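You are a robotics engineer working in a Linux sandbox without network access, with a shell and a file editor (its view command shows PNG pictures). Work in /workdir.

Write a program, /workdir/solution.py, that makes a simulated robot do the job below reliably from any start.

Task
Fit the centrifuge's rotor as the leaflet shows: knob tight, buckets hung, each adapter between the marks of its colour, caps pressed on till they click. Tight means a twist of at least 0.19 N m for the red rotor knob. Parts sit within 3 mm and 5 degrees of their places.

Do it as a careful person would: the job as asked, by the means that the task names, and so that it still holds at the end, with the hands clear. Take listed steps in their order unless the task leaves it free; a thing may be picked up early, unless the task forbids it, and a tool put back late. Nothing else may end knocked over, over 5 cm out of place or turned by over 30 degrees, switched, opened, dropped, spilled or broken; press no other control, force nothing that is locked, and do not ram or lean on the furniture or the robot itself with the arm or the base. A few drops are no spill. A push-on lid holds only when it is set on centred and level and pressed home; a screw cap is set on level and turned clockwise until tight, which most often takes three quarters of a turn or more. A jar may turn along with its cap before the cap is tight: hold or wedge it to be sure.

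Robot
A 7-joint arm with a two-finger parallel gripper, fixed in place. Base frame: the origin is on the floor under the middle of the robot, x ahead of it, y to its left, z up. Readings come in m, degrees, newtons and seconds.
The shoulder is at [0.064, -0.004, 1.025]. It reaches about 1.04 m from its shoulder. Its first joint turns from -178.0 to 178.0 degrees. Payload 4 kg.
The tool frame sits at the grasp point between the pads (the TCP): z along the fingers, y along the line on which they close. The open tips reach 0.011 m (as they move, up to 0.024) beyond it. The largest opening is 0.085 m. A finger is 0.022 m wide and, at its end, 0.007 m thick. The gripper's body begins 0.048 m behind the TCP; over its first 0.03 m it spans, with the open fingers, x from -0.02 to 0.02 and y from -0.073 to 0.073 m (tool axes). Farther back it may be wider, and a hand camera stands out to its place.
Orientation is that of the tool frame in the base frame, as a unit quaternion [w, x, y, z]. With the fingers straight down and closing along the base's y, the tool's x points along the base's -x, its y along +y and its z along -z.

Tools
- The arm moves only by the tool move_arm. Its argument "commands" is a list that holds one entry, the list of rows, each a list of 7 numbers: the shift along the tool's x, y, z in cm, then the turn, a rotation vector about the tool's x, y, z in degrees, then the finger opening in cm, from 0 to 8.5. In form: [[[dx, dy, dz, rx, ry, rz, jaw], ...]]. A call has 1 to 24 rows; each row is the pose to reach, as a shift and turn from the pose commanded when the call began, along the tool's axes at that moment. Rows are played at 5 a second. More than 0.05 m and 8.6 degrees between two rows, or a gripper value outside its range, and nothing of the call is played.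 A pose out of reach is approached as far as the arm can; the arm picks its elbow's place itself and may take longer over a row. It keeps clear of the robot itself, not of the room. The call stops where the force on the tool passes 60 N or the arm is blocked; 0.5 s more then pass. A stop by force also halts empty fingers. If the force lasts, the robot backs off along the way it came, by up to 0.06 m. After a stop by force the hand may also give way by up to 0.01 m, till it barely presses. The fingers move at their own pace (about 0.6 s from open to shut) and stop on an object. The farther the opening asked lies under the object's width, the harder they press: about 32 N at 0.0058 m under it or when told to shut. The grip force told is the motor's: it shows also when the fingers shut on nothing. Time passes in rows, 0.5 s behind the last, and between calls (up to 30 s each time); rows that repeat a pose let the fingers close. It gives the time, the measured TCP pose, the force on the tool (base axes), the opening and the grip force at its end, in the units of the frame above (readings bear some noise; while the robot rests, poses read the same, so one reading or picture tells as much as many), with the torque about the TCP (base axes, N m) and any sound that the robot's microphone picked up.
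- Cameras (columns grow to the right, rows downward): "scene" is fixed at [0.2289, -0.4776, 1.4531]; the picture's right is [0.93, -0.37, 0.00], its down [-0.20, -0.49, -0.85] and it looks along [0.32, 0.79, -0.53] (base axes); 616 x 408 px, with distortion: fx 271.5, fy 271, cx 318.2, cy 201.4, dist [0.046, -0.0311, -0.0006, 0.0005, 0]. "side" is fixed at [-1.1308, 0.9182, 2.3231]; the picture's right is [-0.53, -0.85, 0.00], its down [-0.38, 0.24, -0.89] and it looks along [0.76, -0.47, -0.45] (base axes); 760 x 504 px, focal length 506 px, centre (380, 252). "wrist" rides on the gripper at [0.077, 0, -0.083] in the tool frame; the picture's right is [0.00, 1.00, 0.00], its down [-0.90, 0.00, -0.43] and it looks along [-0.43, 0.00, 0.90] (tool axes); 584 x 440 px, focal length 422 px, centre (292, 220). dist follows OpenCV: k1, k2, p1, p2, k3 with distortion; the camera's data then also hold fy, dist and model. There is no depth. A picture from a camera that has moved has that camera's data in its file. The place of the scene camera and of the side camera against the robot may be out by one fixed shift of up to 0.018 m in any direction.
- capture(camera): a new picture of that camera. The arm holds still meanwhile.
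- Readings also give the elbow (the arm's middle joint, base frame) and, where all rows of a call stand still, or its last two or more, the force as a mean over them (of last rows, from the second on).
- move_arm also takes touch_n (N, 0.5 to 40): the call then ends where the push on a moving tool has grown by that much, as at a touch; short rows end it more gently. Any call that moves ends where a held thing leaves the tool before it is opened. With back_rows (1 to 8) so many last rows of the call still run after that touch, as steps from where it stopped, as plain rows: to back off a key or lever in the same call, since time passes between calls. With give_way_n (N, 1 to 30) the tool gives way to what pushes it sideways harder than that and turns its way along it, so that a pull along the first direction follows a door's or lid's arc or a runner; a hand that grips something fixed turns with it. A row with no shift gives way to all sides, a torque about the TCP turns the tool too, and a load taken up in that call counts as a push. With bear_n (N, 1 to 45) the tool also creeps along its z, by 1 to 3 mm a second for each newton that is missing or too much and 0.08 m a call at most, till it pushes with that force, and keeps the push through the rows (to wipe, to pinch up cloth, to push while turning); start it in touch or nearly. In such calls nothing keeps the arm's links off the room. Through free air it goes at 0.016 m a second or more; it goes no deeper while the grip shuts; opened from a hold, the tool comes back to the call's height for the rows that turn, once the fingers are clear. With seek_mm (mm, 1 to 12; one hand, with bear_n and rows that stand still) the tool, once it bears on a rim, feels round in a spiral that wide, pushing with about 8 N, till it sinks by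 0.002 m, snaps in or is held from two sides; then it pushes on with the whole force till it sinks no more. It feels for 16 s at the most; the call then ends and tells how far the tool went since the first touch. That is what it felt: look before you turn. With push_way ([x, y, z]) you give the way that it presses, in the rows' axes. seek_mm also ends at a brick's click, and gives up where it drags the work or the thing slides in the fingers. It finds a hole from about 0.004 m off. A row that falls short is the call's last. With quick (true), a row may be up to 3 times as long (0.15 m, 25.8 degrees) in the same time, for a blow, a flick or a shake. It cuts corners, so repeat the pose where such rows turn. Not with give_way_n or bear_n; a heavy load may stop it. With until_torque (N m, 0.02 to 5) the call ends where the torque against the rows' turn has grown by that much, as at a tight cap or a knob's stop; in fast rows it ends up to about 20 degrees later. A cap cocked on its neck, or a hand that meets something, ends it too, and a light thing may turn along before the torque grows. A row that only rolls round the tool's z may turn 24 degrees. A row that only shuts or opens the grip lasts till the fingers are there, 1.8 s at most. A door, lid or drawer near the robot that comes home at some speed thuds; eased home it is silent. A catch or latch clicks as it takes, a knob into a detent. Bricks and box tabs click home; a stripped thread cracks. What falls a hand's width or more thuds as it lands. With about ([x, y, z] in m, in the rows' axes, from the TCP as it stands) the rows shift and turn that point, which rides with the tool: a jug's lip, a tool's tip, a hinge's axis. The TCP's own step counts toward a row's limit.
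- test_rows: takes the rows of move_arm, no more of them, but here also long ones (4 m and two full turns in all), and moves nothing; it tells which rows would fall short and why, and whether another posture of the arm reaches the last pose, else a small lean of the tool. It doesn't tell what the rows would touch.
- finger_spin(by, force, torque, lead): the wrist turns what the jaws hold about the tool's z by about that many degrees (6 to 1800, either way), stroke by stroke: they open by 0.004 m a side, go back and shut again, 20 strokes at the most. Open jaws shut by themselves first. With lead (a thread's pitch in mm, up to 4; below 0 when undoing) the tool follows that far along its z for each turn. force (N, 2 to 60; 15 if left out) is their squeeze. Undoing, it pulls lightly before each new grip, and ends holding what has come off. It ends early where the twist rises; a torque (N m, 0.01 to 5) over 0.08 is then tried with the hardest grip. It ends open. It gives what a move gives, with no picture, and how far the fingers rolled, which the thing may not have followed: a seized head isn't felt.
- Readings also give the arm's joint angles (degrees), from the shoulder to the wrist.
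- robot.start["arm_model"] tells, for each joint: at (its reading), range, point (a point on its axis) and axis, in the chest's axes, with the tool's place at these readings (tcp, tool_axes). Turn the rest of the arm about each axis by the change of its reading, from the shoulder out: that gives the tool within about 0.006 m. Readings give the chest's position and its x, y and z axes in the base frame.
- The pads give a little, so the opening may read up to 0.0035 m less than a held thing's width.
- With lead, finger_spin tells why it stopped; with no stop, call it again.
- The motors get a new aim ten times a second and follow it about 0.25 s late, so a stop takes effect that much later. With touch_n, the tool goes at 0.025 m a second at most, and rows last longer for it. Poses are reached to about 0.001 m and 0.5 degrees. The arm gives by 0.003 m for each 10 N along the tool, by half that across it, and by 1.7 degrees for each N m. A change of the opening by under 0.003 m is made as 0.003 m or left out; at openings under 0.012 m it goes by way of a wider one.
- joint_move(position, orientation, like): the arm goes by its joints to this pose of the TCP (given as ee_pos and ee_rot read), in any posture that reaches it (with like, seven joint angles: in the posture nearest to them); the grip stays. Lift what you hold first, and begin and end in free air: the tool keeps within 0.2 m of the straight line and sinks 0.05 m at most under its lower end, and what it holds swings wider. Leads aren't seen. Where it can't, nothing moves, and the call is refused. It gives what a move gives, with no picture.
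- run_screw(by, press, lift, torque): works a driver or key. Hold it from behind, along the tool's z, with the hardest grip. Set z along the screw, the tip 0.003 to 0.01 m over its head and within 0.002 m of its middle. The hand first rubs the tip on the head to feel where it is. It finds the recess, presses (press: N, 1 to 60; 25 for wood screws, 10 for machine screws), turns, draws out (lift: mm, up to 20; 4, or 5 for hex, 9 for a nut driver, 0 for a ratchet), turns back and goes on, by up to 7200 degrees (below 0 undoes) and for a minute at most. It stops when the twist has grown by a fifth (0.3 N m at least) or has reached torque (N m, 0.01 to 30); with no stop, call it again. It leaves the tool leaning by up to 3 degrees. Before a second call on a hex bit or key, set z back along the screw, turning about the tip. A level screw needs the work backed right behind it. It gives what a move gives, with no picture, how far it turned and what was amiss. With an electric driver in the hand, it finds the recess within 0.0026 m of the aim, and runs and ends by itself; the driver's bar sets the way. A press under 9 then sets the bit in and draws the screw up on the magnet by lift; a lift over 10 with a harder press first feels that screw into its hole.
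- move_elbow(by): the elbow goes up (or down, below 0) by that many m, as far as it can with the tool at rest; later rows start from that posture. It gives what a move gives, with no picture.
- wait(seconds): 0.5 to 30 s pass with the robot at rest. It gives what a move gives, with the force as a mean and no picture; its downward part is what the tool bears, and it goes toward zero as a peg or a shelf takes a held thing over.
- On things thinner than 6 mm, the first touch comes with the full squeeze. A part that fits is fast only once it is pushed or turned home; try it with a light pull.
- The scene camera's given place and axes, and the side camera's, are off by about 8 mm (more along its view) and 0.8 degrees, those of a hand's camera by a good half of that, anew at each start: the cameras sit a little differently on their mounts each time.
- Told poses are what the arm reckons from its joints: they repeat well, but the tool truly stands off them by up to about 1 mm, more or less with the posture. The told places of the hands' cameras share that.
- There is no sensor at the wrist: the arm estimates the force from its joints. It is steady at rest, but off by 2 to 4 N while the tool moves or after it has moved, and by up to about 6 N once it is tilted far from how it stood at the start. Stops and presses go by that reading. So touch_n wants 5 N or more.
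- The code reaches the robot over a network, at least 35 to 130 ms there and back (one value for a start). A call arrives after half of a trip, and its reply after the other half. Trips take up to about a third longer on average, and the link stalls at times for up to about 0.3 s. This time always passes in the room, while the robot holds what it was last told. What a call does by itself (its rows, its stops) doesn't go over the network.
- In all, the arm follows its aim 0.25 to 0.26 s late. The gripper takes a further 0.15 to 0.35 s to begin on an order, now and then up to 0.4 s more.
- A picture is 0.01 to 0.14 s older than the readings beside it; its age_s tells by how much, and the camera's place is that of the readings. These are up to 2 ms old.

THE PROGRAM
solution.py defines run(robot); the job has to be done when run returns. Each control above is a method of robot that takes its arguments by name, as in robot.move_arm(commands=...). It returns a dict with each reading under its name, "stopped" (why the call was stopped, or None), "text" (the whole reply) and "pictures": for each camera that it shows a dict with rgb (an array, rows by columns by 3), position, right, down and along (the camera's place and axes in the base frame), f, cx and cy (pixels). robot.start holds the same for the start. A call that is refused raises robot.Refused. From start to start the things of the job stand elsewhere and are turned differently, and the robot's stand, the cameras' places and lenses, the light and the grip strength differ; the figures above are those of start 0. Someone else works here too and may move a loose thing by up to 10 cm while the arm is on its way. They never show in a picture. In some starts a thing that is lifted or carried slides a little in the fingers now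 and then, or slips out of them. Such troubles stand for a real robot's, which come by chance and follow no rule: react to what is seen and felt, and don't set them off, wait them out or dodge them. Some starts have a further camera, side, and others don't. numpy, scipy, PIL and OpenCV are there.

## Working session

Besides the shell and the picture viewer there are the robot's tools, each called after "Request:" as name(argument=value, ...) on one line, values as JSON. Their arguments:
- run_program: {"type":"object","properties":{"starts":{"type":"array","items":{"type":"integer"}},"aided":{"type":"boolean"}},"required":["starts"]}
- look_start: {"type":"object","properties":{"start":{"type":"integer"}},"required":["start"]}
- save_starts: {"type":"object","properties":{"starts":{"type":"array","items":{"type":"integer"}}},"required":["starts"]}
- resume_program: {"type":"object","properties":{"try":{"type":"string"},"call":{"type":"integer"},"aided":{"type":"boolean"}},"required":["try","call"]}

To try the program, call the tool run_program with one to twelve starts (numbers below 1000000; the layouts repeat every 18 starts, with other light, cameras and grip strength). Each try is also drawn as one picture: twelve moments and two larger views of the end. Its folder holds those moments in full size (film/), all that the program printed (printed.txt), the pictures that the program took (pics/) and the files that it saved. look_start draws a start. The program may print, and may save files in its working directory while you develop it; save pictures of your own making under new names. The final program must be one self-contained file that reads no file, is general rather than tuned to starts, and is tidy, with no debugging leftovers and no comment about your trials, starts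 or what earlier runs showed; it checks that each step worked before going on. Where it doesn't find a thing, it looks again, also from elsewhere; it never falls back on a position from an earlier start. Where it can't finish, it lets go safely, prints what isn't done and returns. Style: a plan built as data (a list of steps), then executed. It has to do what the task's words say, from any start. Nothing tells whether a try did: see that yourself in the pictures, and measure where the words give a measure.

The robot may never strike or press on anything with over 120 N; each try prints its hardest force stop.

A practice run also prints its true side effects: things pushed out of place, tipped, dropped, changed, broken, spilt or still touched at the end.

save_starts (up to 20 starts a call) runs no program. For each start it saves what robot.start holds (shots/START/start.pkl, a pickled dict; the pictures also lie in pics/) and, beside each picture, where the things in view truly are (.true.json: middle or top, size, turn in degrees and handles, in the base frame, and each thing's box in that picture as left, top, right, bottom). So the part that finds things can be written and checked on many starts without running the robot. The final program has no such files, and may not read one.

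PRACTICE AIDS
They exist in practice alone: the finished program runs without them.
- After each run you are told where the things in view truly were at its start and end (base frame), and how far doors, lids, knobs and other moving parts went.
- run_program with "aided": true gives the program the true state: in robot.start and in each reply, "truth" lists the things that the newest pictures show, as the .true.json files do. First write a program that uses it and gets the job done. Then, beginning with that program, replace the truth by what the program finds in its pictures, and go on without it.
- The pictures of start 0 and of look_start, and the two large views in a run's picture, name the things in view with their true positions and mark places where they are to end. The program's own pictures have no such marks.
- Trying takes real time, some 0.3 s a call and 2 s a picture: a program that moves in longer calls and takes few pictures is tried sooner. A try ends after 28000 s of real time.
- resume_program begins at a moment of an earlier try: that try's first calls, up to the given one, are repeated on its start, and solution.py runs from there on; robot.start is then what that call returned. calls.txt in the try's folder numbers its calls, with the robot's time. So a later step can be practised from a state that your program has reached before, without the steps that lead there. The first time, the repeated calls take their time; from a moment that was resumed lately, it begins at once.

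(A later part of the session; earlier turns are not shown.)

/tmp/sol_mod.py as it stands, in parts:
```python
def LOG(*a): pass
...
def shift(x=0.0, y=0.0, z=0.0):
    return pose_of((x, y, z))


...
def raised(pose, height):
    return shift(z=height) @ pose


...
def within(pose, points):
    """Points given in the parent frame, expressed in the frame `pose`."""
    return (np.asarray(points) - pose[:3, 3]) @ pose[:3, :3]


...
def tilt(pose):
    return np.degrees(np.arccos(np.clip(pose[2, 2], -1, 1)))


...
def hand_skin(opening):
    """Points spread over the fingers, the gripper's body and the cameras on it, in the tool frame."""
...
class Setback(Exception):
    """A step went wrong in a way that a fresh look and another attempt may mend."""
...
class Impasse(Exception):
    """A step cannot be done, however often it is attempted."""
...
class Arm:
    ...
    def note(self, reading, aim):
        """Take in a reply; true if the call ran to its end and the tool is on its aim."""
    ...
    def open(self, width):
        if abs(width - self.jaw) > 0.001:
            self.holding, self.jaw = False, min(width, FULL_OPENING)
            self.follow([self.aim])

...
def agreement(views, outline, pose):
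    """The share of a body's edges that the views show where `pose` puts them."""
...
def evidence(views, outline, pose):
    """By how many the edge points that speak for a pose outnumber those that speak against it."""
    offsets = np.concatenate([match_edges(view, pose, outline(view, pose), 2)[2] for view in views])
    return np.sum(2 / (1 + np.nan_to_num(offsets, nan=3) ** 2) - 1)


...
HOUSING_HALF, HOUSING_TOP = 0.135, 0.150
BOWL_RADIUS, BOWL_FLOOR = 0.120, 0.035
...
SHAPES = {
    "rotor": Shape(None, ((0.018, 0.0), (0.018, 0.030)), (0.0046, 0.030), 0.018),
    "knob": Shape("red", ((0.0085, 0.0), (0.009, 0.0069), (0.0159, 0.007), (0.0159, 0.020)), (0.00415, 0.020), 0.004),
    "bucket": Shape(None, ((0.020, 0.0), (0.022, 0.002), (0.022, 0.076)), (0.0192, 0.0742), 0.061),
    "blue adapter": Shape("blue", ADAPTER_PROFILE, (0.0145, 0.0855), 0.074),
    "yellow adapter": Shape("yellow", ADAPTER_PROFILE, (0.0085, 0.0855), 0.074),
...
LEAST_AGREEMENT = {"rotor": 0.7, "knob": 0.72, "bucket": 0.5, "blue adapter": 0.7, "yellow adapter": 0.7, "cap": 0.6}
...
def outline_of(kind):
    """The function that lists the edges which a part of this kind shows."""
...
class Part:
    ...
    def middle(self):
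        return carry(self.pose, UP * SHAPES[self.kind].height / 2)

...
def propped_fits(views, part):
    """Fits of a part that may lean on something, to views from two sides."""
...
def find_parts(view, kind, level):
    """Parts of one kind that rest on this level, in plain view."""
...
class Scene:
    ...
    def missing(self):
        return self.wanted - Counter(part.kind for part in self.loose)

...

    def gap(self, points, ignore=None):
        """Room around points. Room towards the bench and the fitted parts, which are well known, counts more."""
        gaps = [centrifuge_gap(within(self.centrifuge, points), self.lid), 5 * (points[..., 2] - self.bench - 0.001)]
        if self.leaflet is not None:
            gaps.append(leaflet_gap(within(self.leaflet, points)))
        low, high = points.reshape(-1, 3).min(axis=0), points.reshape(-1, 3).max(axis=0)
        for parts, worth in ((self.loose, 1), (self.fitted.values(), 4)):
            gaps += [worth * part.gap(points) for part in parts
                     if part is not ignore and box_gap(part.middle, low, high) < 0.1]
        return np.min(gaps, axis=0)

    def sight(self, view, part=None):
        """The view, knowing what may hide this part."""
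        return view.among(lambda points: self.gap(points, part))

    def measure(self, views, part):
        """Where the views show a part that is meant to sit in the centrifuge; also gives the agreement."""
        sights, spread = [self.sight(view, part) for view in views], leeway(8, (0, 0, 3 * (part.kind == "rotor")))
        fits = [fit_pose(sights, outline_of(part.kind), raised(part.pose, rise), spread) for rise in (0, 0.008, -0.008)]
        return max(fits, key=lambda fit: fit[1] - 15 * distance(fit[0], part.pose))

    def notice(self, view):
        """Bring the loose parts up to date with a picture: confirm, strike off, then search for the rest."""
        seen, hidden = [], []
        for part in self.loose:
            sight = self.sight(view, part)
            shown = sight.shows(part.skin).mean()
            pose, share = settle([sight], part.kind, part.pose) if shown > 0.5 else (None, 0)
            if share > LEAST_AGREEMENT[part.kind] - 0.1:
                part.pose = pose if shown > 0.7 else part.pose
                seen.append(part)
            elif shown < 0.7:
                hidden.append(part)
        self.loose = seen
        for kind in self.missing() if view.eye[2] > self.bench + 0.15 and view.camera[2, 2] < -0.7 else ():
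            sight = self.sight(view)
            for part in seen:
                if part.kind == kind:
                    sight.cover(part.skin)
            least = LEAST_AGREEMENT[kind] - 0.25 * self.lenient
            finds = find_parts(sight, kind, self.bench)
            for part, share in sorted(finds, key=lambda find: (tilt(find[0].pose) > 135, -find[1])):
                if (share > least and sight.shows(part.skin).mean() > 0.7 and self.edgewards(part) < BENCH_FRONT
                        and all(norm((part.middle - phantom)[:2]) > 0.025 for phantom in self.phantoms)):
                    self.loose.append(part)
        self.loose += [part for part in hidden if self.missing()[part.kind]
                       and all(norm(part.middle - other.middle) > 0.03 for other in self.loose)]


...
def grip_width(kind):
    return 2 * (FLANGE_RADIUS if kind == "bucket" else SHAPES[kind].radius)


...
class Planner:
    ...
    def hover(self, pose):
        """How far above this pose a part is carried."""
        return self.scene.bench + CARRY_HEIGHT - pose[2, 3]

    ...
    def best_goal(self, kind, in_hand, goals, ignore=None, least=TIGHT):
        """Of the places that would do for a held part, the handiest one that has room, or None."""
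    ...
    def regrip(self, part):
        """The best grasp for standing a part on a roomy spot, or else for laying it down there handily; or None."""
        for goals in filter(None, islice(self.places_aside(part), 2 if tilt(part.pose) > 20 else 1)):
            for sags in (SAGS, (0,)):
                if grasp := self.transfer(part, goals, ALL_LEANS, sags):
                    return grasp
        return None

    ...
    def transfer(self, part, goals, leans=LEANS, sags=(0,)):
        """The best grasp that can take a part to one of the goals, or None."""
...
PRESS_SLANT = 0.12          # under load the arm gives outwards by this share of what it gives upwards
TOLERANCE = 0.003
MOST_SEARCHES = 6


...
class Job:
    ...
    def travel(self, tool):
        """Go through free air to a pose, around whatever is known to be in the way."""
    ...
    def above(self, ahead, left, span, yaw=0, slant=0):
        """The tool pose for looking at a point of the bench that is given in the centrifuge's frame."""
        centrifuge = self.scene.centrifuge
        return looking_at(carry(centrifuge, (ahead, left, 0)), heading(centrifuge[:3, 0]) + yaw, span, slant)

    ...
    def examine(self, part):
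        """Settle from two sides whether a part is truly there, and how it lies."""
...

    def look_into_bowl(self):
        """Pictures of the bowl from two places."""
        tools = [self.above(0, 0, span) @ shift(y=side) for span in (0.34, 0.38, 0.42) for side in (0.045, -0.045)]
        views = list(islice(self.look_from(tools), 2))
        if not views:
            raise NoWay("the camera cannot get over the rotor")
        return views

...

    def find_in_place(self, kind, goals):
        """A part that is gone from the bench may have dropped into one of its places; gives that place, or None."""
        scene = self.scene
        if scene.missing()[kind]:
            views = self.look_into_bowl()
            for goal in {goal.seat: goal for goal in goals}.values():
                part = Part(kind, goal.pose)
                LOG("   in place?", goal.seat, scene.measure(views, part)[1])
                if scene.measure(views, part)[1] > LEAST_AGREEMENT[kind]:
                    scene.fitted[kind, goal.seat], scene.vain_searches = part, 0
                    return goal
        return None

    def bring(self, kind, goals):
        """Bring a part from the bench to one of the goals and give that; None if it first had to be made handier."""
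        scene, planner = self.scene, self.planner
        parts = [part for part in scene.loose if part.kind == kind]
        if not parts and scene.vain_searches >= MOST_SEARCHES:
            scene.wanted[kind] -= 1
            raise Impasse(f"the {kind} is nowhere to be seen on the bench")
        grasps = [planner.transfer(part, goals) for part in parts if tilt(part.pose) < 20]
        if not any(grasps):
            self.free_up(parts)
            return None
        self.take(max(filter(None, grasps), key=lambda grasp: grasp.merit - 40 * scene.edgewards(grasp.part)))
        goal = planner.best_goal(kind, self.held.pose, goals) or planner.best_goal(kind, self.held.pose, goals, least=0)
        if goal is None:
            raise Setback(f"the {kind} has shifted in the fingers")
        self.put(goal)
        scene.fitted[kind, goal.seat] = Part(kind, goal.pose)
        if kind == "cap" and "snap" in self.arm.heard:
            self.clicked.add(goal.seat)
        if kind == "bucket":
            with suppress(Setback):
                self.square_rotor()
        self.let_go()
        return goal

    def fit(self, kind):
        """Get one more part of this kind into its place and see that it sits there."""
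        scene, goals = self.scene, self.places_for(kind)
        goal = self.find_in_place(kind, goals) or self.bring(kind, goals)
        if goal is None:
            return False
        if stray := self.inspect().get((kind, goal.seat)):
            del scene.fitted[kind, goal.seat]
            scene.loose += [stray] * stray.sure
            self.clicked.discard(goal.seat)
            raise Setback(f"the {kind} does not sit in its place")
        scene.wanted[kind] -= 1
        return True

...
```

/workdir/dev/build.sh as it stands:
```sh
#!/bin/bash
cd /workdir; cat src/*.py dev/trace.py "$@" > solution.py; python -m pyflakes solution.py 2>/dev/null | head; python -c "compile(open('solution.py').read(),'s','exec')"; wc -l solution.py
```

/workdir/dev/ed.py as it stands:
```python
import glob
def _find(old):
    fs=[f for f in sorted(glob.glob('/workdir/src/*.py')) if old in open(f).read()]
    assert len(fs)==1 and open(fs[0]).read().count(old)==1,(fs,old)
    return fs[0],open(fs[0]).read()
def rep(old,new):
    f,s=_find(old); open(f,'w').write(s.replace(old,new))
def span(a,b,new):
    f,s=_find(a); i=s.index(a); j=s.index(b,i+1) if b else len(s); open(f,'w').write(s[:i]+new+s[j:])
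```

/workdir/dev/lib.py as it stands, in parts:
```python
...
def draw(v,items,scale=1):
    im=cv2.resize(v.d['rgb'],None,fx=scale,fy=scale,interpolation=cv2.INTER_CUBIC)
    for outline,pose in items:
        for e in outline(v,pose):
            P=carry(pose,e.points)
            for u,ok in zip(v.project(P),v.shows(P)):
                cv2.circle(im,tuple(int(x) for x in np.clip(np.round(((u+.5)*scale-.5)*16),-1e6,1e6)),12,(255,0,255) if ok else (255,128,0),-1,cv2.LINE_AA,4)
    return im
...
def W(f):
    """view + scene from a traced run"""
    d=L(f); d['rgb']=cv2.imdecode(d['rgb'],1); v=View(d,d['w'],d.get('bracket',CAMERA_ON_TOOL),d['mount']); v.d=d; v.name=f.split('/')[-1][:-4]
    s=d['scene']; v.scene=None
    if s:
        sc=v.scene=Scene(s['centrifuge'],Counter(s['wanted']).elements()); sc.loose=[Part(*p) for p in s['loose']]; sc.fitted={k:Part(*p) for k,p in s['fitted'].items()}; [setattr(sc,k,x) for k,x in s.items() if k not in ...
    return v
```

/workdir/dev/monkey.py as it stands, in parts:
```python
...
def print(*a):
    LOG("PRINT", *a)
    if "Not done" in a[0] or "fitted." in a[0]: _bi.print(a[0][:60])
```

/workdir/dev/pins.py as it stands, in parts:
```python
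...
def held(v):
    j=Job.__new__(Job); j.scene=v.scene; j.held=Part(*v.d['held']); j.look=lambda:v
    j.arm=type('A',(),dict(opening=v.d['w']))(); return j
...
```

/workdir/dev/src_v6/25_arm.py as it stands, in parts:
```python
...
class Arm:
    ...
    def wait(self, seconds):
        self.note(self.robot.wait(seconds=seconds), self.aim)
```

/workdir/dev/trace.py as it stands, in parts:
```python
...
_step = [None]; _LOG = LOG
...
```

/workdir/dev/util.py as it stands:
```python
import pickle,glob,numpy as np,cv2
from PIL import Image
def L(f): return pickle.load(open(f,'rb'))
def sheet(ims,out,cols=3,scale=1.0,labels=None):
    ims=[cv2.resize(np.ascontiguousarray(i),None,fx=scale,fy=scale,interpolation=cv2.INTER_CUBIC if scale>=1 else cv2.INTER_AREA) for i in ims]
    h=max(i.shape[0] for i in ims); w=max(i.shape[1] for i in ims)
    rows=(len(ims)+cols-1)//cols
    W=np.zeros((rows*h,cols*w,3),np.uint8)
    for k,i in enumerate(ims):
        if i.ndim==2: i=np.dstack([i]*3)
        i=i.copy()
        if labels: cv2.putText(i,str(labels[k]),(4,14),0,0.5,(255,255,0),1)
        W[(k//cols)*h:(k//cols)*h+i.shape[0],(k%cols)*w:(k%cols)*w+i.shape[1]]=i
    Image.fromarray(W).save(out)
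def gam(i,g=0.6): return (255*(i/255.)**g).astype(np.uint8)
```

View /workdir/v/a.png

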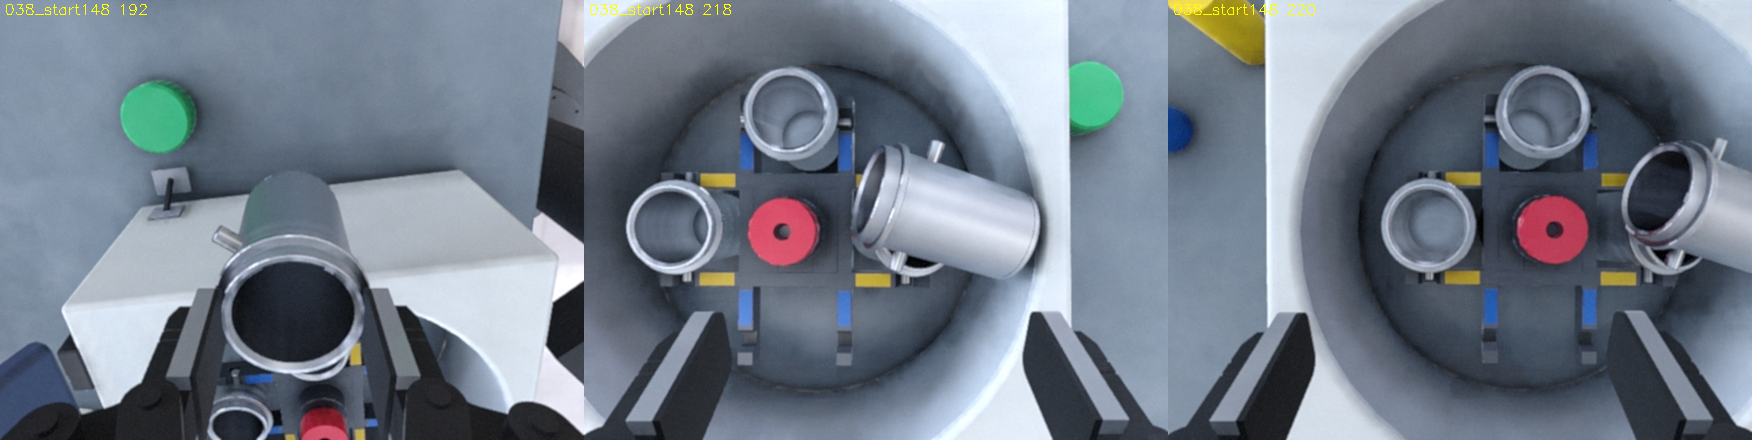

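```bash
cd /workdir && python - <<'E'
import sys; sys.path.insert(0,'dev')
from ed import *
rep('''    def look_into_bowl(self):
        """Pictures of the bowl from two places."""
        tools = [self.above(0, 0, span) @ shift(y=side) for span in (0.34, 0.38, 0.42) for side in (0.045, -0.045)]
''','''    def look_into_bowl(self, spans=(0.34, 0.38, 0.42)):
        """Pictures of the bowl from two places."""
        tools = [self.above(0, 0, span) @ shift(y=side) for span in spans for side in (0.045, -0.045)]
''')
span('    def find_in_place(self, kind, goals):','    def bring(self','''    def search_bowl(self, kind, goals):
        """Look for a part that has dropped into the centrifuge; if it fell into one of the goals, give that."""
        scene, views = self.scene, self.look_into_bowl((0.46, 0.42, 0.38))
        for goal in {goal.seat: goal for goal in goals}.values():
            part = Part(kind, goal.pose)
            LOG("   in place?", goal.seat, scene.measure(views, part)[1])
            if scene.measure(views, part)[1] > LEAST_AGREEMENT[kind]:
                scene.fitted[kind, goal.seat], scene.vain_searches = part, 0
                return goal
        if stray := scene.find_stray(views, kind):
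            scene.loose.append(stray)
            self.examine(stray)
        return None

''')
rep('''        goal = self.find_in_place(kind, goals) or self.bring(kind, goals)
''','''        goal = (scene.missing()[kind] and self.search_bowl(kind, goals)) or self.bring(kind, goals)
''')
rep('''        grasps = [planner.transfer(part, goals) for part in parts if tilt(part.pose) < 20]
''','''        parts = [part for part in parts if scene.in_centrifuge(part) and planner.regrip(part)] or parts
        grasps = [planner.transfer(part, goals) for part in parts if tilt(part.pose) < 20]
''')
rep('''        goal = planner.best_goal(kind, self.held.pose, goals) or planner''','''        if within(self.held.pose, hand_skin(grip_width(kind)))[:, 2].min() > SHAPES[kind].height - LEAST_HOLD:
            raise Setback(f"the {kind} has slid to the finger tips")
        goal = planner.best_goal(kind, self.held.pose, goals) or planner''')
rep('''TOLERANCE = 0.003
''','''TOLERANCE = 0.003
LEAST_HOLD = 0.0045         # a part that the fingers overlap by less is put down and taken afresh
''')
rep('''    def gap(self, points, ignore=None):
        """Room around''','''    def in_centrifuge(self, part):
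        return abs(within(self.centrifuge, part.middle)[:2]).max() < HOUSING_HALF

    def gap(self, points, ignore=None):
        """Room around''')
rep('''    def notice(self, view):''','''    def find_stray(self, views, kind):
        """A part of this kind that lies anyhow in the bowl or on the housing, or None."""
        def astray(part):
            return self.in_centrifuge(part) and self.gap(part.middle) > 0.005

        sights, outline = [self.sight(view) for view in views], outline_of(kind)
        finds = [part for sight, level in product(sights, np.linspace(BOWL_FLOOR, HOUSING_TOP, 5))
                 for part, _ in find_parts(sight, kind, self.bench + level) if astray(part)]
        finds = sorted(finds, key=lambda part: -agreement(sights, outline, part.pose))[:4]
        poses = [pose for part in finds for pose, share in propped_fits(sights, part)
                 if share > LEAST_AGREEMENT[kind] - 0.15 and astray(Part(kind, pose))]
        LOG("   stray", len(finds), len(poses))
        return Part(kind, max(poses, key=lambda pose: evidence(sights, outline, pose)), sure=False) if poses else None

    def notice(self, view):''')
E
cat > dev/stray.py <<'E'
"""stray.py RUN [a b] : replay find_stray on search_bowl pictures"""
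import sys; sys.path.insert(0,'/workdir/dev')
from lib import *
import time
ims=[];lab=[]
for arg in sys.argv[1:]:
    run,a,b=arg.split(':')
    vs=[W('/workdir/runs/%s/%04d.pkl'%(run,int(n))) for n in (a,b)]; sc=vs[0].scene; kind=list(sc.missing())[0]
    t=time.time(); p=sc.find_stray(vs,kind); ss=[sc.sight(v) for v in vs]
    print(arg,kind,round(time.time()-t),'s',p and (p.middle.round(3),(within(sc.centrifuge,p.middle)*1000).round(),round(tilt(p.pose)),round(agreement(ss,outline_of(kind),p.pose),2)))
    for v in ss: ims.append(draw(v,[(outline_of(kind),p.pose)] if p else [])); lab.append(arg)
sheet(ims,'/workdir/v/a.png',min(4,len(ims)),1.0 if len(ims)<3 else .75,lab)
E
OMP_NUM_THREADS=1 python dev/stray.py 038_start148:218:220
```

```text
038_start148:218:220 bucket 20 s (array([0.455, 0.296, 0.89 ]), array([  5., -79., 150.]), 113, np.float64(0.48))
```

View /workdir/v/a.png

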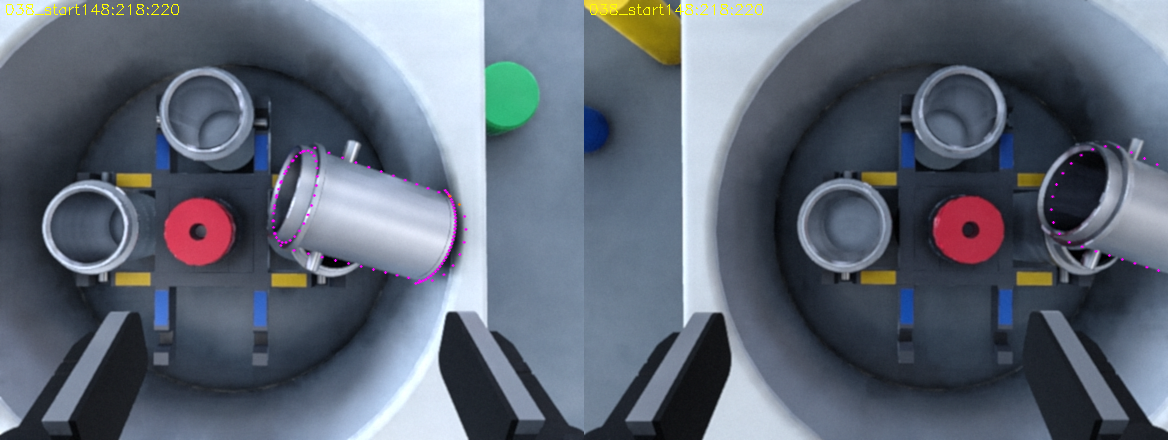

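```bash
cd /workdir && sed -n 215,220p runs/038_start148/calls.txt; python dev/state.py 038_start148 218 > /tmp/st.py; bash dev/build.sh /tmp/st.py
```

```text
215 551.0 s capture
216 555.8 s joint_move
217 555.9 s capture
218 558.1 s joint_move
219 558.1 s capture
220 561.7 s joint_move
2027 solution.py
```

Request:
resume_program(try="038_start148", call=218)

```text
start 148: the program crashed; ended at 557 s after 0 calls; force stops 0; side effects: none; picture: runs/039_start148/film.png
truly, at the start (base frame, m): rotor middle [0.168, 0.458, 0.755], turned -38.0 degrees; rotor bucket middle [0.455, 0.141, 0.778], turned 98.0 degrees; yellow tube adapter middle [0.33, 0.594, 0.783], turned -71.0 degrees; rotor bucket middle [0.552, 0.069, 0.778], turned 49.0 degrees; blue tube adapter middle [0.231, 0.586, 0.783], turned -43.0 degrees; rotor bucket middle [0.538, 0.194, 0.778], turned -59.0 degrees; yellow tube adapter middle [0.178, 0.632, 0.783], turned -5.0 degrees; rotor bucket middle [0.602, 0.13, 0.778], turned -46.0 degrees; blue tube adapter middle [0.083, 0.606, 0.783], turned -160.0 degrees; red rotor knob middle [0.039, 0.519, 0.75], turned -66.0 degrees; green bucket cap middle [0.612, 0.283, 0.753], turned -37.0 degrees; green bucket cap middle [0.692, 0.195, 0.753], turned -51.0 degrees; green bucket cap middle [0.589, -0.022, 0.753], turned -43.0 degrees; green bucket cap middle [0.724, 0.105, 0.753], turned -34.0 degrees; swing-out centrifuge lid middle [0.513, 0.486, 1.038], turned to 115.0 degrees (shut 0.0, open 115.0)
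truly, at the end (base frame, m): rotor middle [0.392, 0.343, 0.847], turned -41.0 degrees; rotor bucket middle [0.401, 0.112, 0.763], turned 179.0 degrees; yellow tube adapter middle [0.33, 0.594, 0.783], turned -71.0 degrees; rotor bucket middle [0.431, 0.39, 0.828], turned -133.0 degrees; blue tube adapter middle [0.231, 0.586, 0.783], turned -43.0 degrees; rotor bucket middle [0.346, 0.384, 0.828], turned -42.0 degrees; yellow tube adapter middle [0.178, 0.632, 0.783], turned -5.0 degrees; rotor bucket middle [0.439, 0.303, 0.828], turned -40.0 degrees; blue tube adapter middle [0.083, 0.606, 0.783], turned -160.0 degrees; red rotor knob middle [0.391, 0.343, 0.872], turned -116.0 degrees; green bucket cap middle [0.612, 0.283, 0.753], turned -37.0 degrees; green bucket cap middle [0.692, 0.195, 0.753], turned -51.0 degrees; green bucket cap middle [0.589, -0.022, 0.753], turned -43.0 degrees; green bucket cap middle [0.724, 0.105, 0.753], turned -34.0 degrees; swing-out centrifuge lid middle [0.513, 0.486, 1.038], turned to 115.0 degrees (shut 0.0, open 115.0)
truly, parts that move: swing-out centrifuge lid turns from 0 (shut) to 115 (open) degrees: 115 at the start, 115 to 115 on the way, 115 at the end
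calls 0 cpu 0
Traceback (most recent call last):
  File "solution.py", line 2011, in run
    try: _run(spy)
         ~~~~^^^^^
  File "solution.py", line 1948, in run
    job = Job(robot, [step.arguments[0] for step in PLAN if step.action is Job.fit])
  File "solution.py", line 2024, in _init4
    def _init4(self,robot,kinds): _init3(self,robot,kinds); _restore(self)
                                  ~~~~~~^^^^^^^^^^^^^^^^^^
  File "solution.py", line 1993, in _init2
    def _init2(self, robot, kinds): _init(self, robot, kinds); _job[0] = self
                                    ~~~~~^^^^^^^^^^^^^^^^^^^^
  File "solution.py", line 1359, in __init__
    self.bracket, self.mount = inv(self.arm.pose) @ told_pose(robot.start["pictures"]["wrist"]), np.eye(4)
                                                              ~~~~~~~~~~~~~~~~~~~~~~~^^^^^^^^^
KeyError: 'wrist'
```

```bash
cd /workdir && cat > dev/monkey2.py <<'E'


# ---- development only: lets parts fall over the centrifuge, to practise picking them up again
_put = Job.put; _dropped = set(); _rng = [None]; _from = [None]
MOST_SEARCHES = 2
def _put2(self, goal):
    r = _rng[0] = _rng[0] or np.random.default_rng(int(abs(self.mount[0, 3]) * 1e9))
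    kind = self.held.kind; order = ["rotor", "knob", "bucket", "blue adapter", "yellow adapter", "cap"]
    _from[0] = _from[0] or r.choice([1, 2, 2, 2, 3, 3, 4, 5, 5])
    if _step[0] in _dropped or order.index(kind) < _from[0] or not self.scene.in_centrifuge(Part(kind, goal.pose)): return _put(self, goal)
    _dropped.add(_step[0])
    if r.random() > 0.7: return _put(self, goal)
    arm = self.arm; end = raised(goal.pose, self.planner.hover(goal.pose)) @ inv(self.held.pose)
    back = (arm.aim - end)[:3, 3] * [1, 1, 0]
    for _ in range(100):
        tool = shift(*back * max(0, r.uniform(-0.05, 1))) @ end
        if self.scene.in_centrifuge(Part(kind, tool @ self.held.pose)): break
    self.travel(tool); arm.open(0.085); arm.note(arm.robot.wait(seconds=1.0), arm.aim)
    raise Setback("DROP at %s" % (within(self.scene.centrifuge, Part(kind, tool @ self.held.pose).middle) * 1000).round())
Job.put = _put2
_fails = [0]
def print(*a):
    LOG("PRINT", *a)
    if "Not done" in a[0] or "fitted." in a[0]: _bi.print(a[0][:60])
_free = Job.free_up
def _free2(self, parts):
    try: _free(self, parts)
    except Setback as e:
        if "got at" in str(e):
            _fails[0] += 1
            if _fails[0] % 2 == 0: raise Impasse(str(e))
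        raise
Job.free_up = _free2
E
bash dev/build.sh dev/monkey2.py
```

```text
2046 solution.py
```

Request:
run_program(starts=[0,2,4,6,7,8,10,11], aided=true)

```text
start 0: the program ran to its end; ended at 1369 s after 556 calls; force stops 0; side effects: none; picture: runs/040_start0/film.png
truly, at the start (base frame, m): rotor middle [0.313, 0.303, 0.755], turned 81.0 degrees; rotor bucket middle [0.55, -0.043, 0.778], turned -59.0 degrees; yellow tube adapter middle [0.486, 0.4, 0.783], turned 22.0 degrees; rotor bucket middle [0.584, -0.119, 0.778], turned -47.0 degrees; blue tube adapter middle [0.531, 0.463, 0.783], turned -49.0 degrees; rotor bucket middle [0.609, 0.023, 0.778], turned -42.0 degrees; yellow tube adapter middle [0.397, 0.509, 0.783], turned -61.0 degrees; rotor bucket middle [0.672, -0.065, 0.778], turned -42.0 degrees; blue tube adapter middle [0.331, 0.541, 0.783], turned -64.0 degrees; red rotor knob middle [0.212, 0.402, 0.75], turned -38.0 degrees; green bucket cap middle [0.736, 0.054, 0.753], turned -47.0 degrees; green bucket cap middle [0.832, 0.0, 0.753], turned 119.0 degrees; green bucket cap middle [0.684, -0.23, 0.753], turned 175.0 degrees; green bucket cap middle [0.72, -0.131, 0.753], turned -109.0 degrees; swing-out centrifuge lid middle [0.672, 0.279, 1.038], turned to 115.0 degrees (shut 0.0, open 115.0)
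truly, at the end (base frame, m): rotor middle [0.525, 0.164, 0.847], turned 128.0 degrees; rotor bucket middle [0.564, 0.114, 0.828], turned -52.0 degrees; yellow tube adapter middle [0.564, 0.114, 0.837], turned -117.0 degrees; rotor bucket middle [0.476, 0.126, 0.828], turned 38.0 degrees; blue tube adapter middle [0.477, 0.125, 0.837], turned -69.0 degrees; rotor bucket middle [0.485, 0.211, 0.828], turned -51.0 degrees; yellow tube adapter middle [0.484, 0.211, 0.837], turned -97.0 degrees; rotor bucket middle [0.574, 0.203, 0.828], turned -142.0 degrees; blue tube adapter middle [0.574, 0.203, 0.837], turned 116.0 degrees; red rotor knob middle [0.524, 0.164, 0.872], turned -80.0 degrees; green bucket cap middle [0.574, 0.203, 0.873], turned -167.0 degrees; green bucket cap middle [0.564, 0.114, 0.873], turned 141.0 degrees; green bucket cap middle [0.493, 0.078, 0.787], turned 138.0 degrees; green bucket cap middle [0.553, 0.081, 0.8], turned -11.0 degrees; swing-out centrifuge lid middle [0.672, 0.279, 1.038], turned to 115.0 degrees (shut 0.0, open 115.0)
truly, parts that move: swing-out centrifuge lid turns from 0 (shut) to 115 (open) degrees: 115 at the start, 115 to 115 on the way, 115 at the end
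Not done: set cap 3 on; set cap 4 on; press cap 3 till it cl
calls 556 cpu 247

start 2: the program ran to its end; ended at 1236 s after 523 calls; force stops 0; side effects: none; picture: runs/040_start2/film.png
truly, at the start (base frame, m): rotor middle [0.28, 0.506, 0.755], turned 33.0 degrees; rotor bucket middle [0.544, 0.124, 0.778], turned -11.0 degrees; yellow tube adapter middle [0.421, 0.536, 0.783], turned -26.0 degrees; rotor bucket middle [0.589, 0.037, 0.778], turned -50.0 degrees; blue tube adapter middle [0.387, 0.599, 0.783], turned -39.0 degrees; rotor bucket middle [0.608, 0.2, 0.778], turned -39.0 degrees; yellow tube adapter middle [0.317, 0.648, 0.783], turned -43.0 degrees; rotor bucket middle [0.659, 0.097, 0.778], turned -152.0 degrees; blue tube adapter middle [0.216, 0.655, 0.783], turned -74.0 degrees; red rotor knob middle [0.113, 0.552, 0.75], turned -142.0 degrees; green bucket cap middle [0.722, 0.258, 0.753], turned -145.0 degrees; green bucket cap middle [0.731, 0.162, 0.753], turned -73.0 degrees; green bucket cap middle [0.68, -0.053, 0.753], turned -27.0 degrees; green bucket cap middle [0.767, 0.053, 0.753], turned -24.0 degrees
truly, at the end (base frame, m): rotor middle [0.505, 0.348, 0.847], turned -49.0 degrees; rotor bucket middle [0.552, 0.39, 0.828], turned -139.0 degrees; yellow tube adapter middle [0.546, 0.301, 0.837], turned -105.0 degrees; rotor bucket middle [0.458, 0.309, 0.828], turned 41.0 degrees; blue tube adapter middle [0.552, 0.39, 0.837], turned 141.0 degrees; rotor bucket middle [0.465, 0.396, 0.828], turned 131.0 degrees; yellow tube adapter middle [0.465, 0.395, 0.837], turned -63.0 degrees; rotor bucket middle [0.545, 0.301, 0.828], turned -50.0 degrees; blue tube adapter middle [0.459, 0.309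, 0.837], turned -114.0 degrees; red rotor knob middle [0.505, 0.349, 0.872], turned 180.0 degrees; green bucket cap middle [0.545, 0.301, 0.873], turned -120.0 degrees; green bucket cap middle [0.588, 0.325, 0.787], turned -32.0 degrees; green bucket cap middle [0.501, 0.274, 0.787], turned -156.0 degrees; green bucket cap middle [0.552, 0.39, 0.873], turned -144.0 degrees; swing-out centrifuge lid middle [0.646, 0.472, 1.038], turned to 115.0 degrees (shut 0.0, open 115.0)
truly, parts that move: swing-out centrifuge lid turns from 0 (shut) to 115 (open) degrees: 115 at the start, 115 to 115 on the way, 115 at the end
Not done: set cap 3 on; set cap 4 on; press cap 3 till it cl
calls 523 cpu 278

start 4: the program ran to its end; ended at 1139 s after 546 calls; force stops 0; side effects: none; picture: runs/040_start4/film.png
truly, at the start (base frame, m): rotor middle [0.168, 0.458, 0.755], turned -38.0 degrees; rotor bucket middle [0.455, 0.141, 0.778], turned 98.0 degrees; yellow tube adapter middle [0.329, 0.595, 0.783], turned -71.0 degrees; rotor bucket middle [0.552, 0.07, 0.778], turned 49.0 degrees; blue tube adapter middle [0.23, 0.586, 0.783], turned -43.0 degrees; rotor bucket middle [0.538, 0.194, 0.778], turned -59.0 degrees; yellow tube adapter middle [0.178, 0.632, 0.783], turned -5.0 degrees; rotor bucket middle [0.602, 0.13, 0.778], turned -46.0 degrees; blue tube adapter middle [0.083, 0.606, 0.783], turned -160.0 degrees; red rotor knob middle [0.038, 0.519, 0.75], turned -66.0 degrees; green bucket cap middle [0.612, 0.283, 0.753], turned -37.0 degrees; green bucket cap middle [0.692, 0.195, 0.753], turned -51.0 degrees; green bucket cap middle [0.589, -0.022, 0.753], turned -43.0 degrees; green bucket cap middle [0.724, 0.105, 0.753],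 turned -34.0 degrees; swing-out centrifuge lid middle [0.513, 0.486, 1.038], turned to 115.0 degrees (shut 0.0, open 115.0)
truly, at the end (base frame, m): rotor middle [0.391, 0.343, 0.847], turned -39.0 degrees; rotor bucket middle [0.431, 0.392, 0.828], turned -130.0 degrees; rotor bucket middle [0.353, 0.295, 0.828], turned 50.0 degrees; blue tube adapter middle [0.353, 0.294, 0.837], turned -83.0 degrees; rotor bucket middle [0.344, 0.382, 0.828], turned -40.0 degrees; rotor bucket middle [0.44, 0.303, 0.828], turned -40.0 degrees; red rotor knob middle [0.391, 0.343, 0.872], turned -116.0 degrees; green bucket cap middle [0.44, 0.303, 0.873], turned 19.0 degrees; green bucket cap middle [0.474, 0.293, 0.801], turned -143.0 degrees; green bucket cap middle [0.344, 0.382, 0.873], turned 39.0 degrees; green bucket cap middle [0.431, 0.392, 0.873], turned -154.0 degrees; swing-out centrifuge lid middle [0.513, 0.486, 1.038], turned to 115.0 degrees (shut 0.0, open 115.0)
truly, parts that move: swing-out centrifuge lid turns from 0 (shut) to 115 (open) degrees: 115 at the start, 115 to 115 on the way, 115 at the end
Not done: set cap 4 on; press cap 2 till it clicks
calls 546 cpu 149

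start 6: the program ran to its end; ended at 935 s after 284 calls; force stops 0; side effects: none; picture: runs/040_start6/film.png
truly, at the start (base frame, m): rotor middle [0.287, 0.455, 0.755], turned -24.0 degrees; rotor bucket middle [0.555, 0.106, 0.778], turned -35.0 degrees; yellow tube adapter middle [0.402, 0.539, 0.783], turned -46.0 degrees; rotor bucket middle [0.608, 0.053, 0.778], turned -45.0 degrees; blue tube adapter middle [0.356, 0.573, 0.783], turned -39.0 degrees; rotor bucket middle [0.614, 0.225, 0.778], turned -170.0 degrees; yellow tube adapter middle [0.231, 0.68, 0.783], turned 107.0 degrees; rotor bucket middle [0.671, 0.12, 0.778], turned -55.0 degrees; blue tube adapter middle [0.199, 0.607, 0.783], turned -116.0 degrees; red rotor knob middle [0.133, 0.505, 0.75], turned -52.0 degrees; green bucket cap middle [0.758, 0.327, 0.753], turned -73.0 degrees; green bucket cap middle [0.808, 0.182, 0.753], turned -73.0 degrees; green bucket cap middle [0.734, -0.009, 0.753], turned 136.0 degrees; green bucket cap middle [0.775, 0.08, 0.753], turned 66.0 degrees
truly, at the end (base frame, m): rotor middle [0.498, 0.346, 0.847], turned -44.0 degrees; rotor bucket middle [0.529, 0.21, 0.914], turned -31.0 degrees; yellow tube adapter middle [0.402, 0.539, 0.783], turned -46.0 degrees; rotor bucket middle [0.541, 0.392, 0.828], turned -133.0 degrees; blue tube adapter middle [0.356, 0.573, 0.783], turned -39.0 degrees; rotor bucket middle [0.553, 0.286, 0.815], turned -52.0 degrees; yellow tube adapter middle [0.231, 0.68, 0.783], turned 107.0 degrees; rotor bucket middle [0.453, 0.388, 0.828], turned -44.0 degrees; blue tube adapter middle [0.199, 0.607, 0.783], turned -116.0 degrees; red rotor knob middle [0.499, 0.346, 0.872], turned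 -86.0 degrees; green bucket cap middle [0.758, 0.327, 0.753], turned -73.0 degrees; green bucket cap middle [0.808, 0.182, 0.753], turned -73.0 degrees; green bucket cap middle [0.734, -0.009, 0.753], turned 136.0 degrees; green bucket cap middle [0.775, 0.08, 0.753], turned 66.0 degrees; swing-out centrifuge lid middle [0.627, 0.483, 1.038], turned to 115.0 degrees (shut 0.0, open 115.0)
truly, parts that move: swing-out centrifuge lid turns from 0 (shut) to 115 (open) degrees: 115 at the start, 115 to 115 on the way, 115 at the end
Not done: hang bucket 3; hang bucket 4; put blue adapter 1 b
calls 284 cpu 238

start 7: the program ran to its end; ended at 321 s after 139 calls; force stops 0; side effects: none; picture: runs/040_start7/film.png
truly, at the start (base frame, m): rotor middle [0.233, 0.425, 0.755], turned -64.0 degrees; rotor bucket middle [0.473, 0.008, 0.778], turned -50.0 degrees; yellow tube adapter middle [0.377, 0.497, 0.783], turned -77.0 degrees; rotor bucket middle [0.53, -0.035, 0.778], turned -50.0 degrees; blue tube adapter middle [0.339, 0.571, 0.783], turned -72.0 degrees; rotor bucket middle [0.535, 0.075, 0.778], turned -69.0 degrees; yellow tube adapter middle [0.281, 0.63, 0.783], turned -138.0 degrees; rotor bucket middle [0.622, 0.04, 0.778], turned -64.0 degrees; blue tube adapter middle [0.15, 0.595, 0.783], turned -69.0 degrees; red rotor knob middle [0.06, 0.508, 0.75], turned -52.0 degrees; green bucket cap middle [0.685, 0.24, 0.753], turned -66.0 degrees; green bucket cap middle [0.586, 0.186, 0.753], turned -62.0 degrees; green bucket cap middle [0.592, -0.094, 0.753], turned 154.0 degrees; green bucket cap middle [0.716, -0.054, 0.753], turned -39.0 degrees; swing-out centrifuge lid middle [0.583, 0.392, 1.038], turned to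 115.0 degrees (shut 0.0, open 115.0)
truly, at the end (base frame, m): rotor middle [0.439, 0.272, 0.847], turned -51.0 degrees; rotor bucket middle [0.473, 0.008, 0.778], turned -50.0 degrees; yellow tube adapter middle [0.377, 0.497, 0.783], turned -77.0 degrees; rotor bucket middle [0.53, -0.035, 0.778], turned -50.0 degrees; blue tube adapter middle [0.339, 0.571, 0.783], turned -72.0 degrees; rotor bucket middle [0.535, 0.075, 0.778], turned -69.0 degrees; yellow tube adapter middle [0.281, 0.63, 0.783], turned -138.0 degrees; rotor bucket middle [0.622, 0.04, 0.778], turned -64.0 degrees; blue tube adapter middle [0.15, 0.595, 0.783], turned -69.0 degrees; red rotor knob middle [0.412, 0.337, 0.784], turned 154.0 degrees; green bucket cap middle [0.685, 0.24, 0.753], turned -66.0 degrees; green bucket cap middle [0.586, 0.186, 0.753], turned -62.0 degrees; green bucket cap middle [0.592, -0.094, 0.753], turned 154.0 degrees; green bucket cap middle [0.716, -0.054, 0.753], turned -39.0 degrees; swing-out centrifuge lid middle [0.583, 0.392, 1.038], turned to 115.0 degrees (shut 0.0, open 115.0)
truly, parts that move: swing-out centrifuge lid turns from 0 (shut) to 115 (open) degrees: 115 at the start, 115 to 115 on the way, 115 at the end
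Not done: set the knob on the stud; tighten the knob; hang b
calls 139 cpu 73

start 8: the program ran to its end; ended at 906 s after 380 calls; force stops 0; side effects: none; picture: runs/040_start8/film.png
truly, at the start (base frame, m): rotor middle [0.205, 0.504, 0.755], turned -47.0 degrees; rotor bucket middle [0.476, 0.16, 0.778], turned -53.0 degrees; yellow tube adapter middle [0.347, 0.577, 0.783], turned -58.0 degrees; rotor bucket middle [0.565, 0.076, 0.778], turned -46.0 degrees; blue tube adapter middle [0.42, 0.646, 0.783], turned -56.0 degrees; rotor bucket middle [0.538, 0.217, 0.778], turned -39.0 degrees; yellow tube adapter middle [0.248, 0.728, 0.783], turned -57.0 degrees; rotor bucket middle [0.604, 0.152, 0.778], turned -43.0 degrees; blue tube adapter middle [0.125, 0.614, 0.783], turned 151.0 degrees; red rotor knob middle [0.023, 0.532, 0.75], turned -38.0 degrees; green bucket cap middle [0.623, 0.252, 0.753], turned -51.0 degrees; green bucket cap middle [0.7, 0.358, 0.753], turned 26.0 degrees; green bucket cap middle [0.626, -0.011, 0.753], turned -59.0 degrees; green bucket cap middle [0.72, 0.212, 0.753], turned -25.0 degrees; swing-out centrifuge lid middle [0.561, 0.49, 1.038], turned to 115.0 degrees (shut 0.0, open 115.0)
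truly, at the end (base frame, m): rotor middle [0.43, 0.357, 0.847], turned -45.0 degrees; rotor bucket middle [0.474, 0.4, 0.828], turned -134.0 degrees; yellow tube adapter middle [0.356, 0.36, 0.817], turned 162.0 degrees; rotor bucket middle [0.386, 0.313, 0.828], turned 47.0 degrees; blue tube adapter middle [0.386, 0.313, 0.837], turned -36.0 degrees; rotor bucket middle [0.386, 0.401, 0.828], turned 135.0 degrees; yellow tube adapter middle [0.473, 0.313, 0.837], turned -97.0 degrees; rotor bucket middle [0.473, 0.313, 0.828], turned -44.0 degrees; blue tube adapter middle [0.474, 0.4, 0.837], turned -28.0 degrees; red rotor knob middle [0.429, 0.357, 0.872], turned -71.0 degrees; green bucket cap middle [0.623, 0.252, 0.753], turned -51.0 degrees; green bucket cap middle [0.7, 0.358, 0.753], turned 26.0 degrees; green bucket cap middle [0.626, -0.011, 0.753], turned -59.0 degrees; green bucket cap middle [0.72, 0.212, 0.753], turned -25.0 degrees; swing-out centrifuge lid middle [0.561, 0.49, 1.038], turned to 115.0 degrees (shut 0.0, open 115.0)
truly, parts that move: swing-out centrifuge lid turns from 0 (shut) to 115 (open) degrees: 115 at the start, 115 to 115 on the way, 115 at the end
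Not done: put yellow adapter 2 between the yellow marks; set
calls 380 cpu 132

start 10: the program ran to its end; ended at 1593 s after 726 calls; force stops 0; side effects: none; picture: runs/040_start10/film.png
truly, at the start (base frame, m): rotor middle [0.29, 0.34, 0.755], turned -48.0 degrees; rotor bucket middle [0.556, 0.021, 0.778], turned -49.0 degrees; yellow tube adapter middle [0.431, 0.477, 0.783], turned -56.0 degrees; rotor bucket middle [0.593, -0.046, 0.778], turned -64.0 degrees; blue tube adapter middle [0.372, 0.509, 0.783], turned -27.0 degrees; rotor bucket middle [0.602, 0.103, 0.778], turned -44.0 degrees; yellow tube adapter middle [0.449, 0.554, 0.783], turned -61.0 degrees; rotor bucket middle [0.656, 0.052, 0.778], turned -59.0 degrees; blue tube adapter middle [0.235, 0.486, 0.783], turned -36.0 degrees; red rotor knob middle [0.138, 0.486, 0.75], turned -44.0 degrees; green bucket cap middle [0.759, 0.269, 0.753], turned 37.0 degrees; green bucket cap middle [0.773, 0.111, 0.753], turned -70.0 degrees; green bucket cap middle [0.679, -0.086, 0.753], turned -65.0 degrees; green bucket cap middle [0.822, 0.024, 0.753], turned -65.0 degrees; swing-out centrifuge lid middle [0.636, 0.367, 1.038], turned to 115.0 degrees (shut 0.0, open 115.0)
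truly, at the end (base frame, m): rotor middle [0.497, 0.241, 0.847], turned -48.0 degrees; rotor bucket middle [0.543, 0.282, 0.828], turned -137.0 degrees; yellow tube adapter middle [0.538, 0.195, 0.837], turned -99.0 degrees; rotor bucket middle [0.451, 0.201, 0.828], turned 43.0 degrees; blue tube adapter middle [0.451, 0.2, 0.837], turned 86.0 degrees; rotor bucket middle [0.538, 0.195, 0.828], turned -47.0 degrees; yellow tube adapter middle [0.455, 0.287, 0.837], turned -4.0 degrees; rotor bucket middle [0.455, 0.287, 0.828], turned -48.0 degrees; red rotor knob middle [0.496, 0.241, 0.872], turned -82.0 degrees; green bucket cap middle [0.451, 0.201, 0.873], turned -144.0 degrees; green bucket cap middle [0.543, 0.282, 0.873], turned 170.0 degrees; green bucket cap middle [0.455, 0.287, 0.873], turned -48.0 degrees; green bucket cap middle [0.538, 0.195, 0.873], turned -46.0 degrees; swing-out centrifuge lid middle [0.636, 0.367, 1.038], turned to 115.0 degrees (shut 0.0, open 115.0)
truly, parts that move: swing-out centrifuge lid turns from 0 (shut) to 115 (open) degrees: 115 at the start, 115 to 115 on the way, 115 at the end
The rotor is fitted.
calls 726 cpu 223

start 11: the program ran to its end; ended at 1430 s after 466 calls; force stops 0; side effects: none; picture: runs/040_start11/film.png
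truly, at the start (base frame, m): rotor middle [0.203, 0.458, 0.755], turned -35.0 degrees; rotor bucket middle [0.476, 0.175, 0.778], turned -57.0 degrees; rotor bucket middle [0.562, 0.138, 0.778], turned -47.0 degrees; blue tube adapter middle [0.264, 0.577, 0.783], turned -3.0 degrees; rotor bucket middle [0.531, 0.249, 0.778], turned -20.0 degrees; yellow tube adapter middle [0.171, 0.678, 0.783], turned -39.0 degrees; rotor bucket middle [0.632, 0.226, 0.778], turned -43.0 degrees; blue tube adapter middle [0.119, 0.639, 0.783], turned -15.0 degrees; red rotor knob middle [0.06, 0.515, 0.75], turned 82.0 degrees; green bucket cap middle [0.701, 0.413, 0.753], turned -33.0 degrees; green bucket cap middle [0.747, 0.317, 0.753], turned -113.0 degrees; green bucket cap middle [0.663, 0.018, 0.753], turned -48.0 degrees; green bucket cap middle [0.714, 0.183, 0.753], turned -24.0 degrees
truly, at the end (base frame, m): rotor middle [0.437, 0.388, 0.847], turned -37.0 degrees; rotor bucket middle [0.487, 0.351, 0.828], turned -38.0 degrees; rotor bucket middle [0.389, 0.426, 0.828], turned -37.0 degrees; blue tube adapter middle [0.264, 0.577, 0.783], turned -3.0 degrees; rotor bucket middle [0.484, 0.467, 0.814], turned -96.0 degrees; yellow tube adapter middle [0.171, 0.678, 0.783], turned -39.0 degrees; rotor bucket middle [0.462, 0.299, 0.812], turned -123.0 degrees; blue tube adapter middle [0.119, 0.639, 0.783], turned -15.0 degrees; red rotor knob middle [0.437, 0.388, 0.872], turned 33.0 degrees; green bucket cap middle [0.701, 0.413, 0.753], turned -33.0 degrees; green bucket cap middle [0.747, 0.317, 0.753], turned -113.0 degrees; green bucket cap middle [0.663, 0.018, 0.753], turned -48.0 degrees; green bucket cap middle [0.714, 0.183, 0.753], turned -24.0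 degrees; swing-out centrifuge lid middle [0.555, 0.533, 1.038], turned to 115.0 degrees (shut 0.0, open 115.0)
truly, parts that move: swing-out centrifuge lid turns from 0 (shut) to 115 (open) degrees: 115 at the start, 115 to 115 on the way, 115 at the end
Not done: hang bucket 3; hang bucket 4; put blue adapter 1 b
calls 466 cpu 391
```

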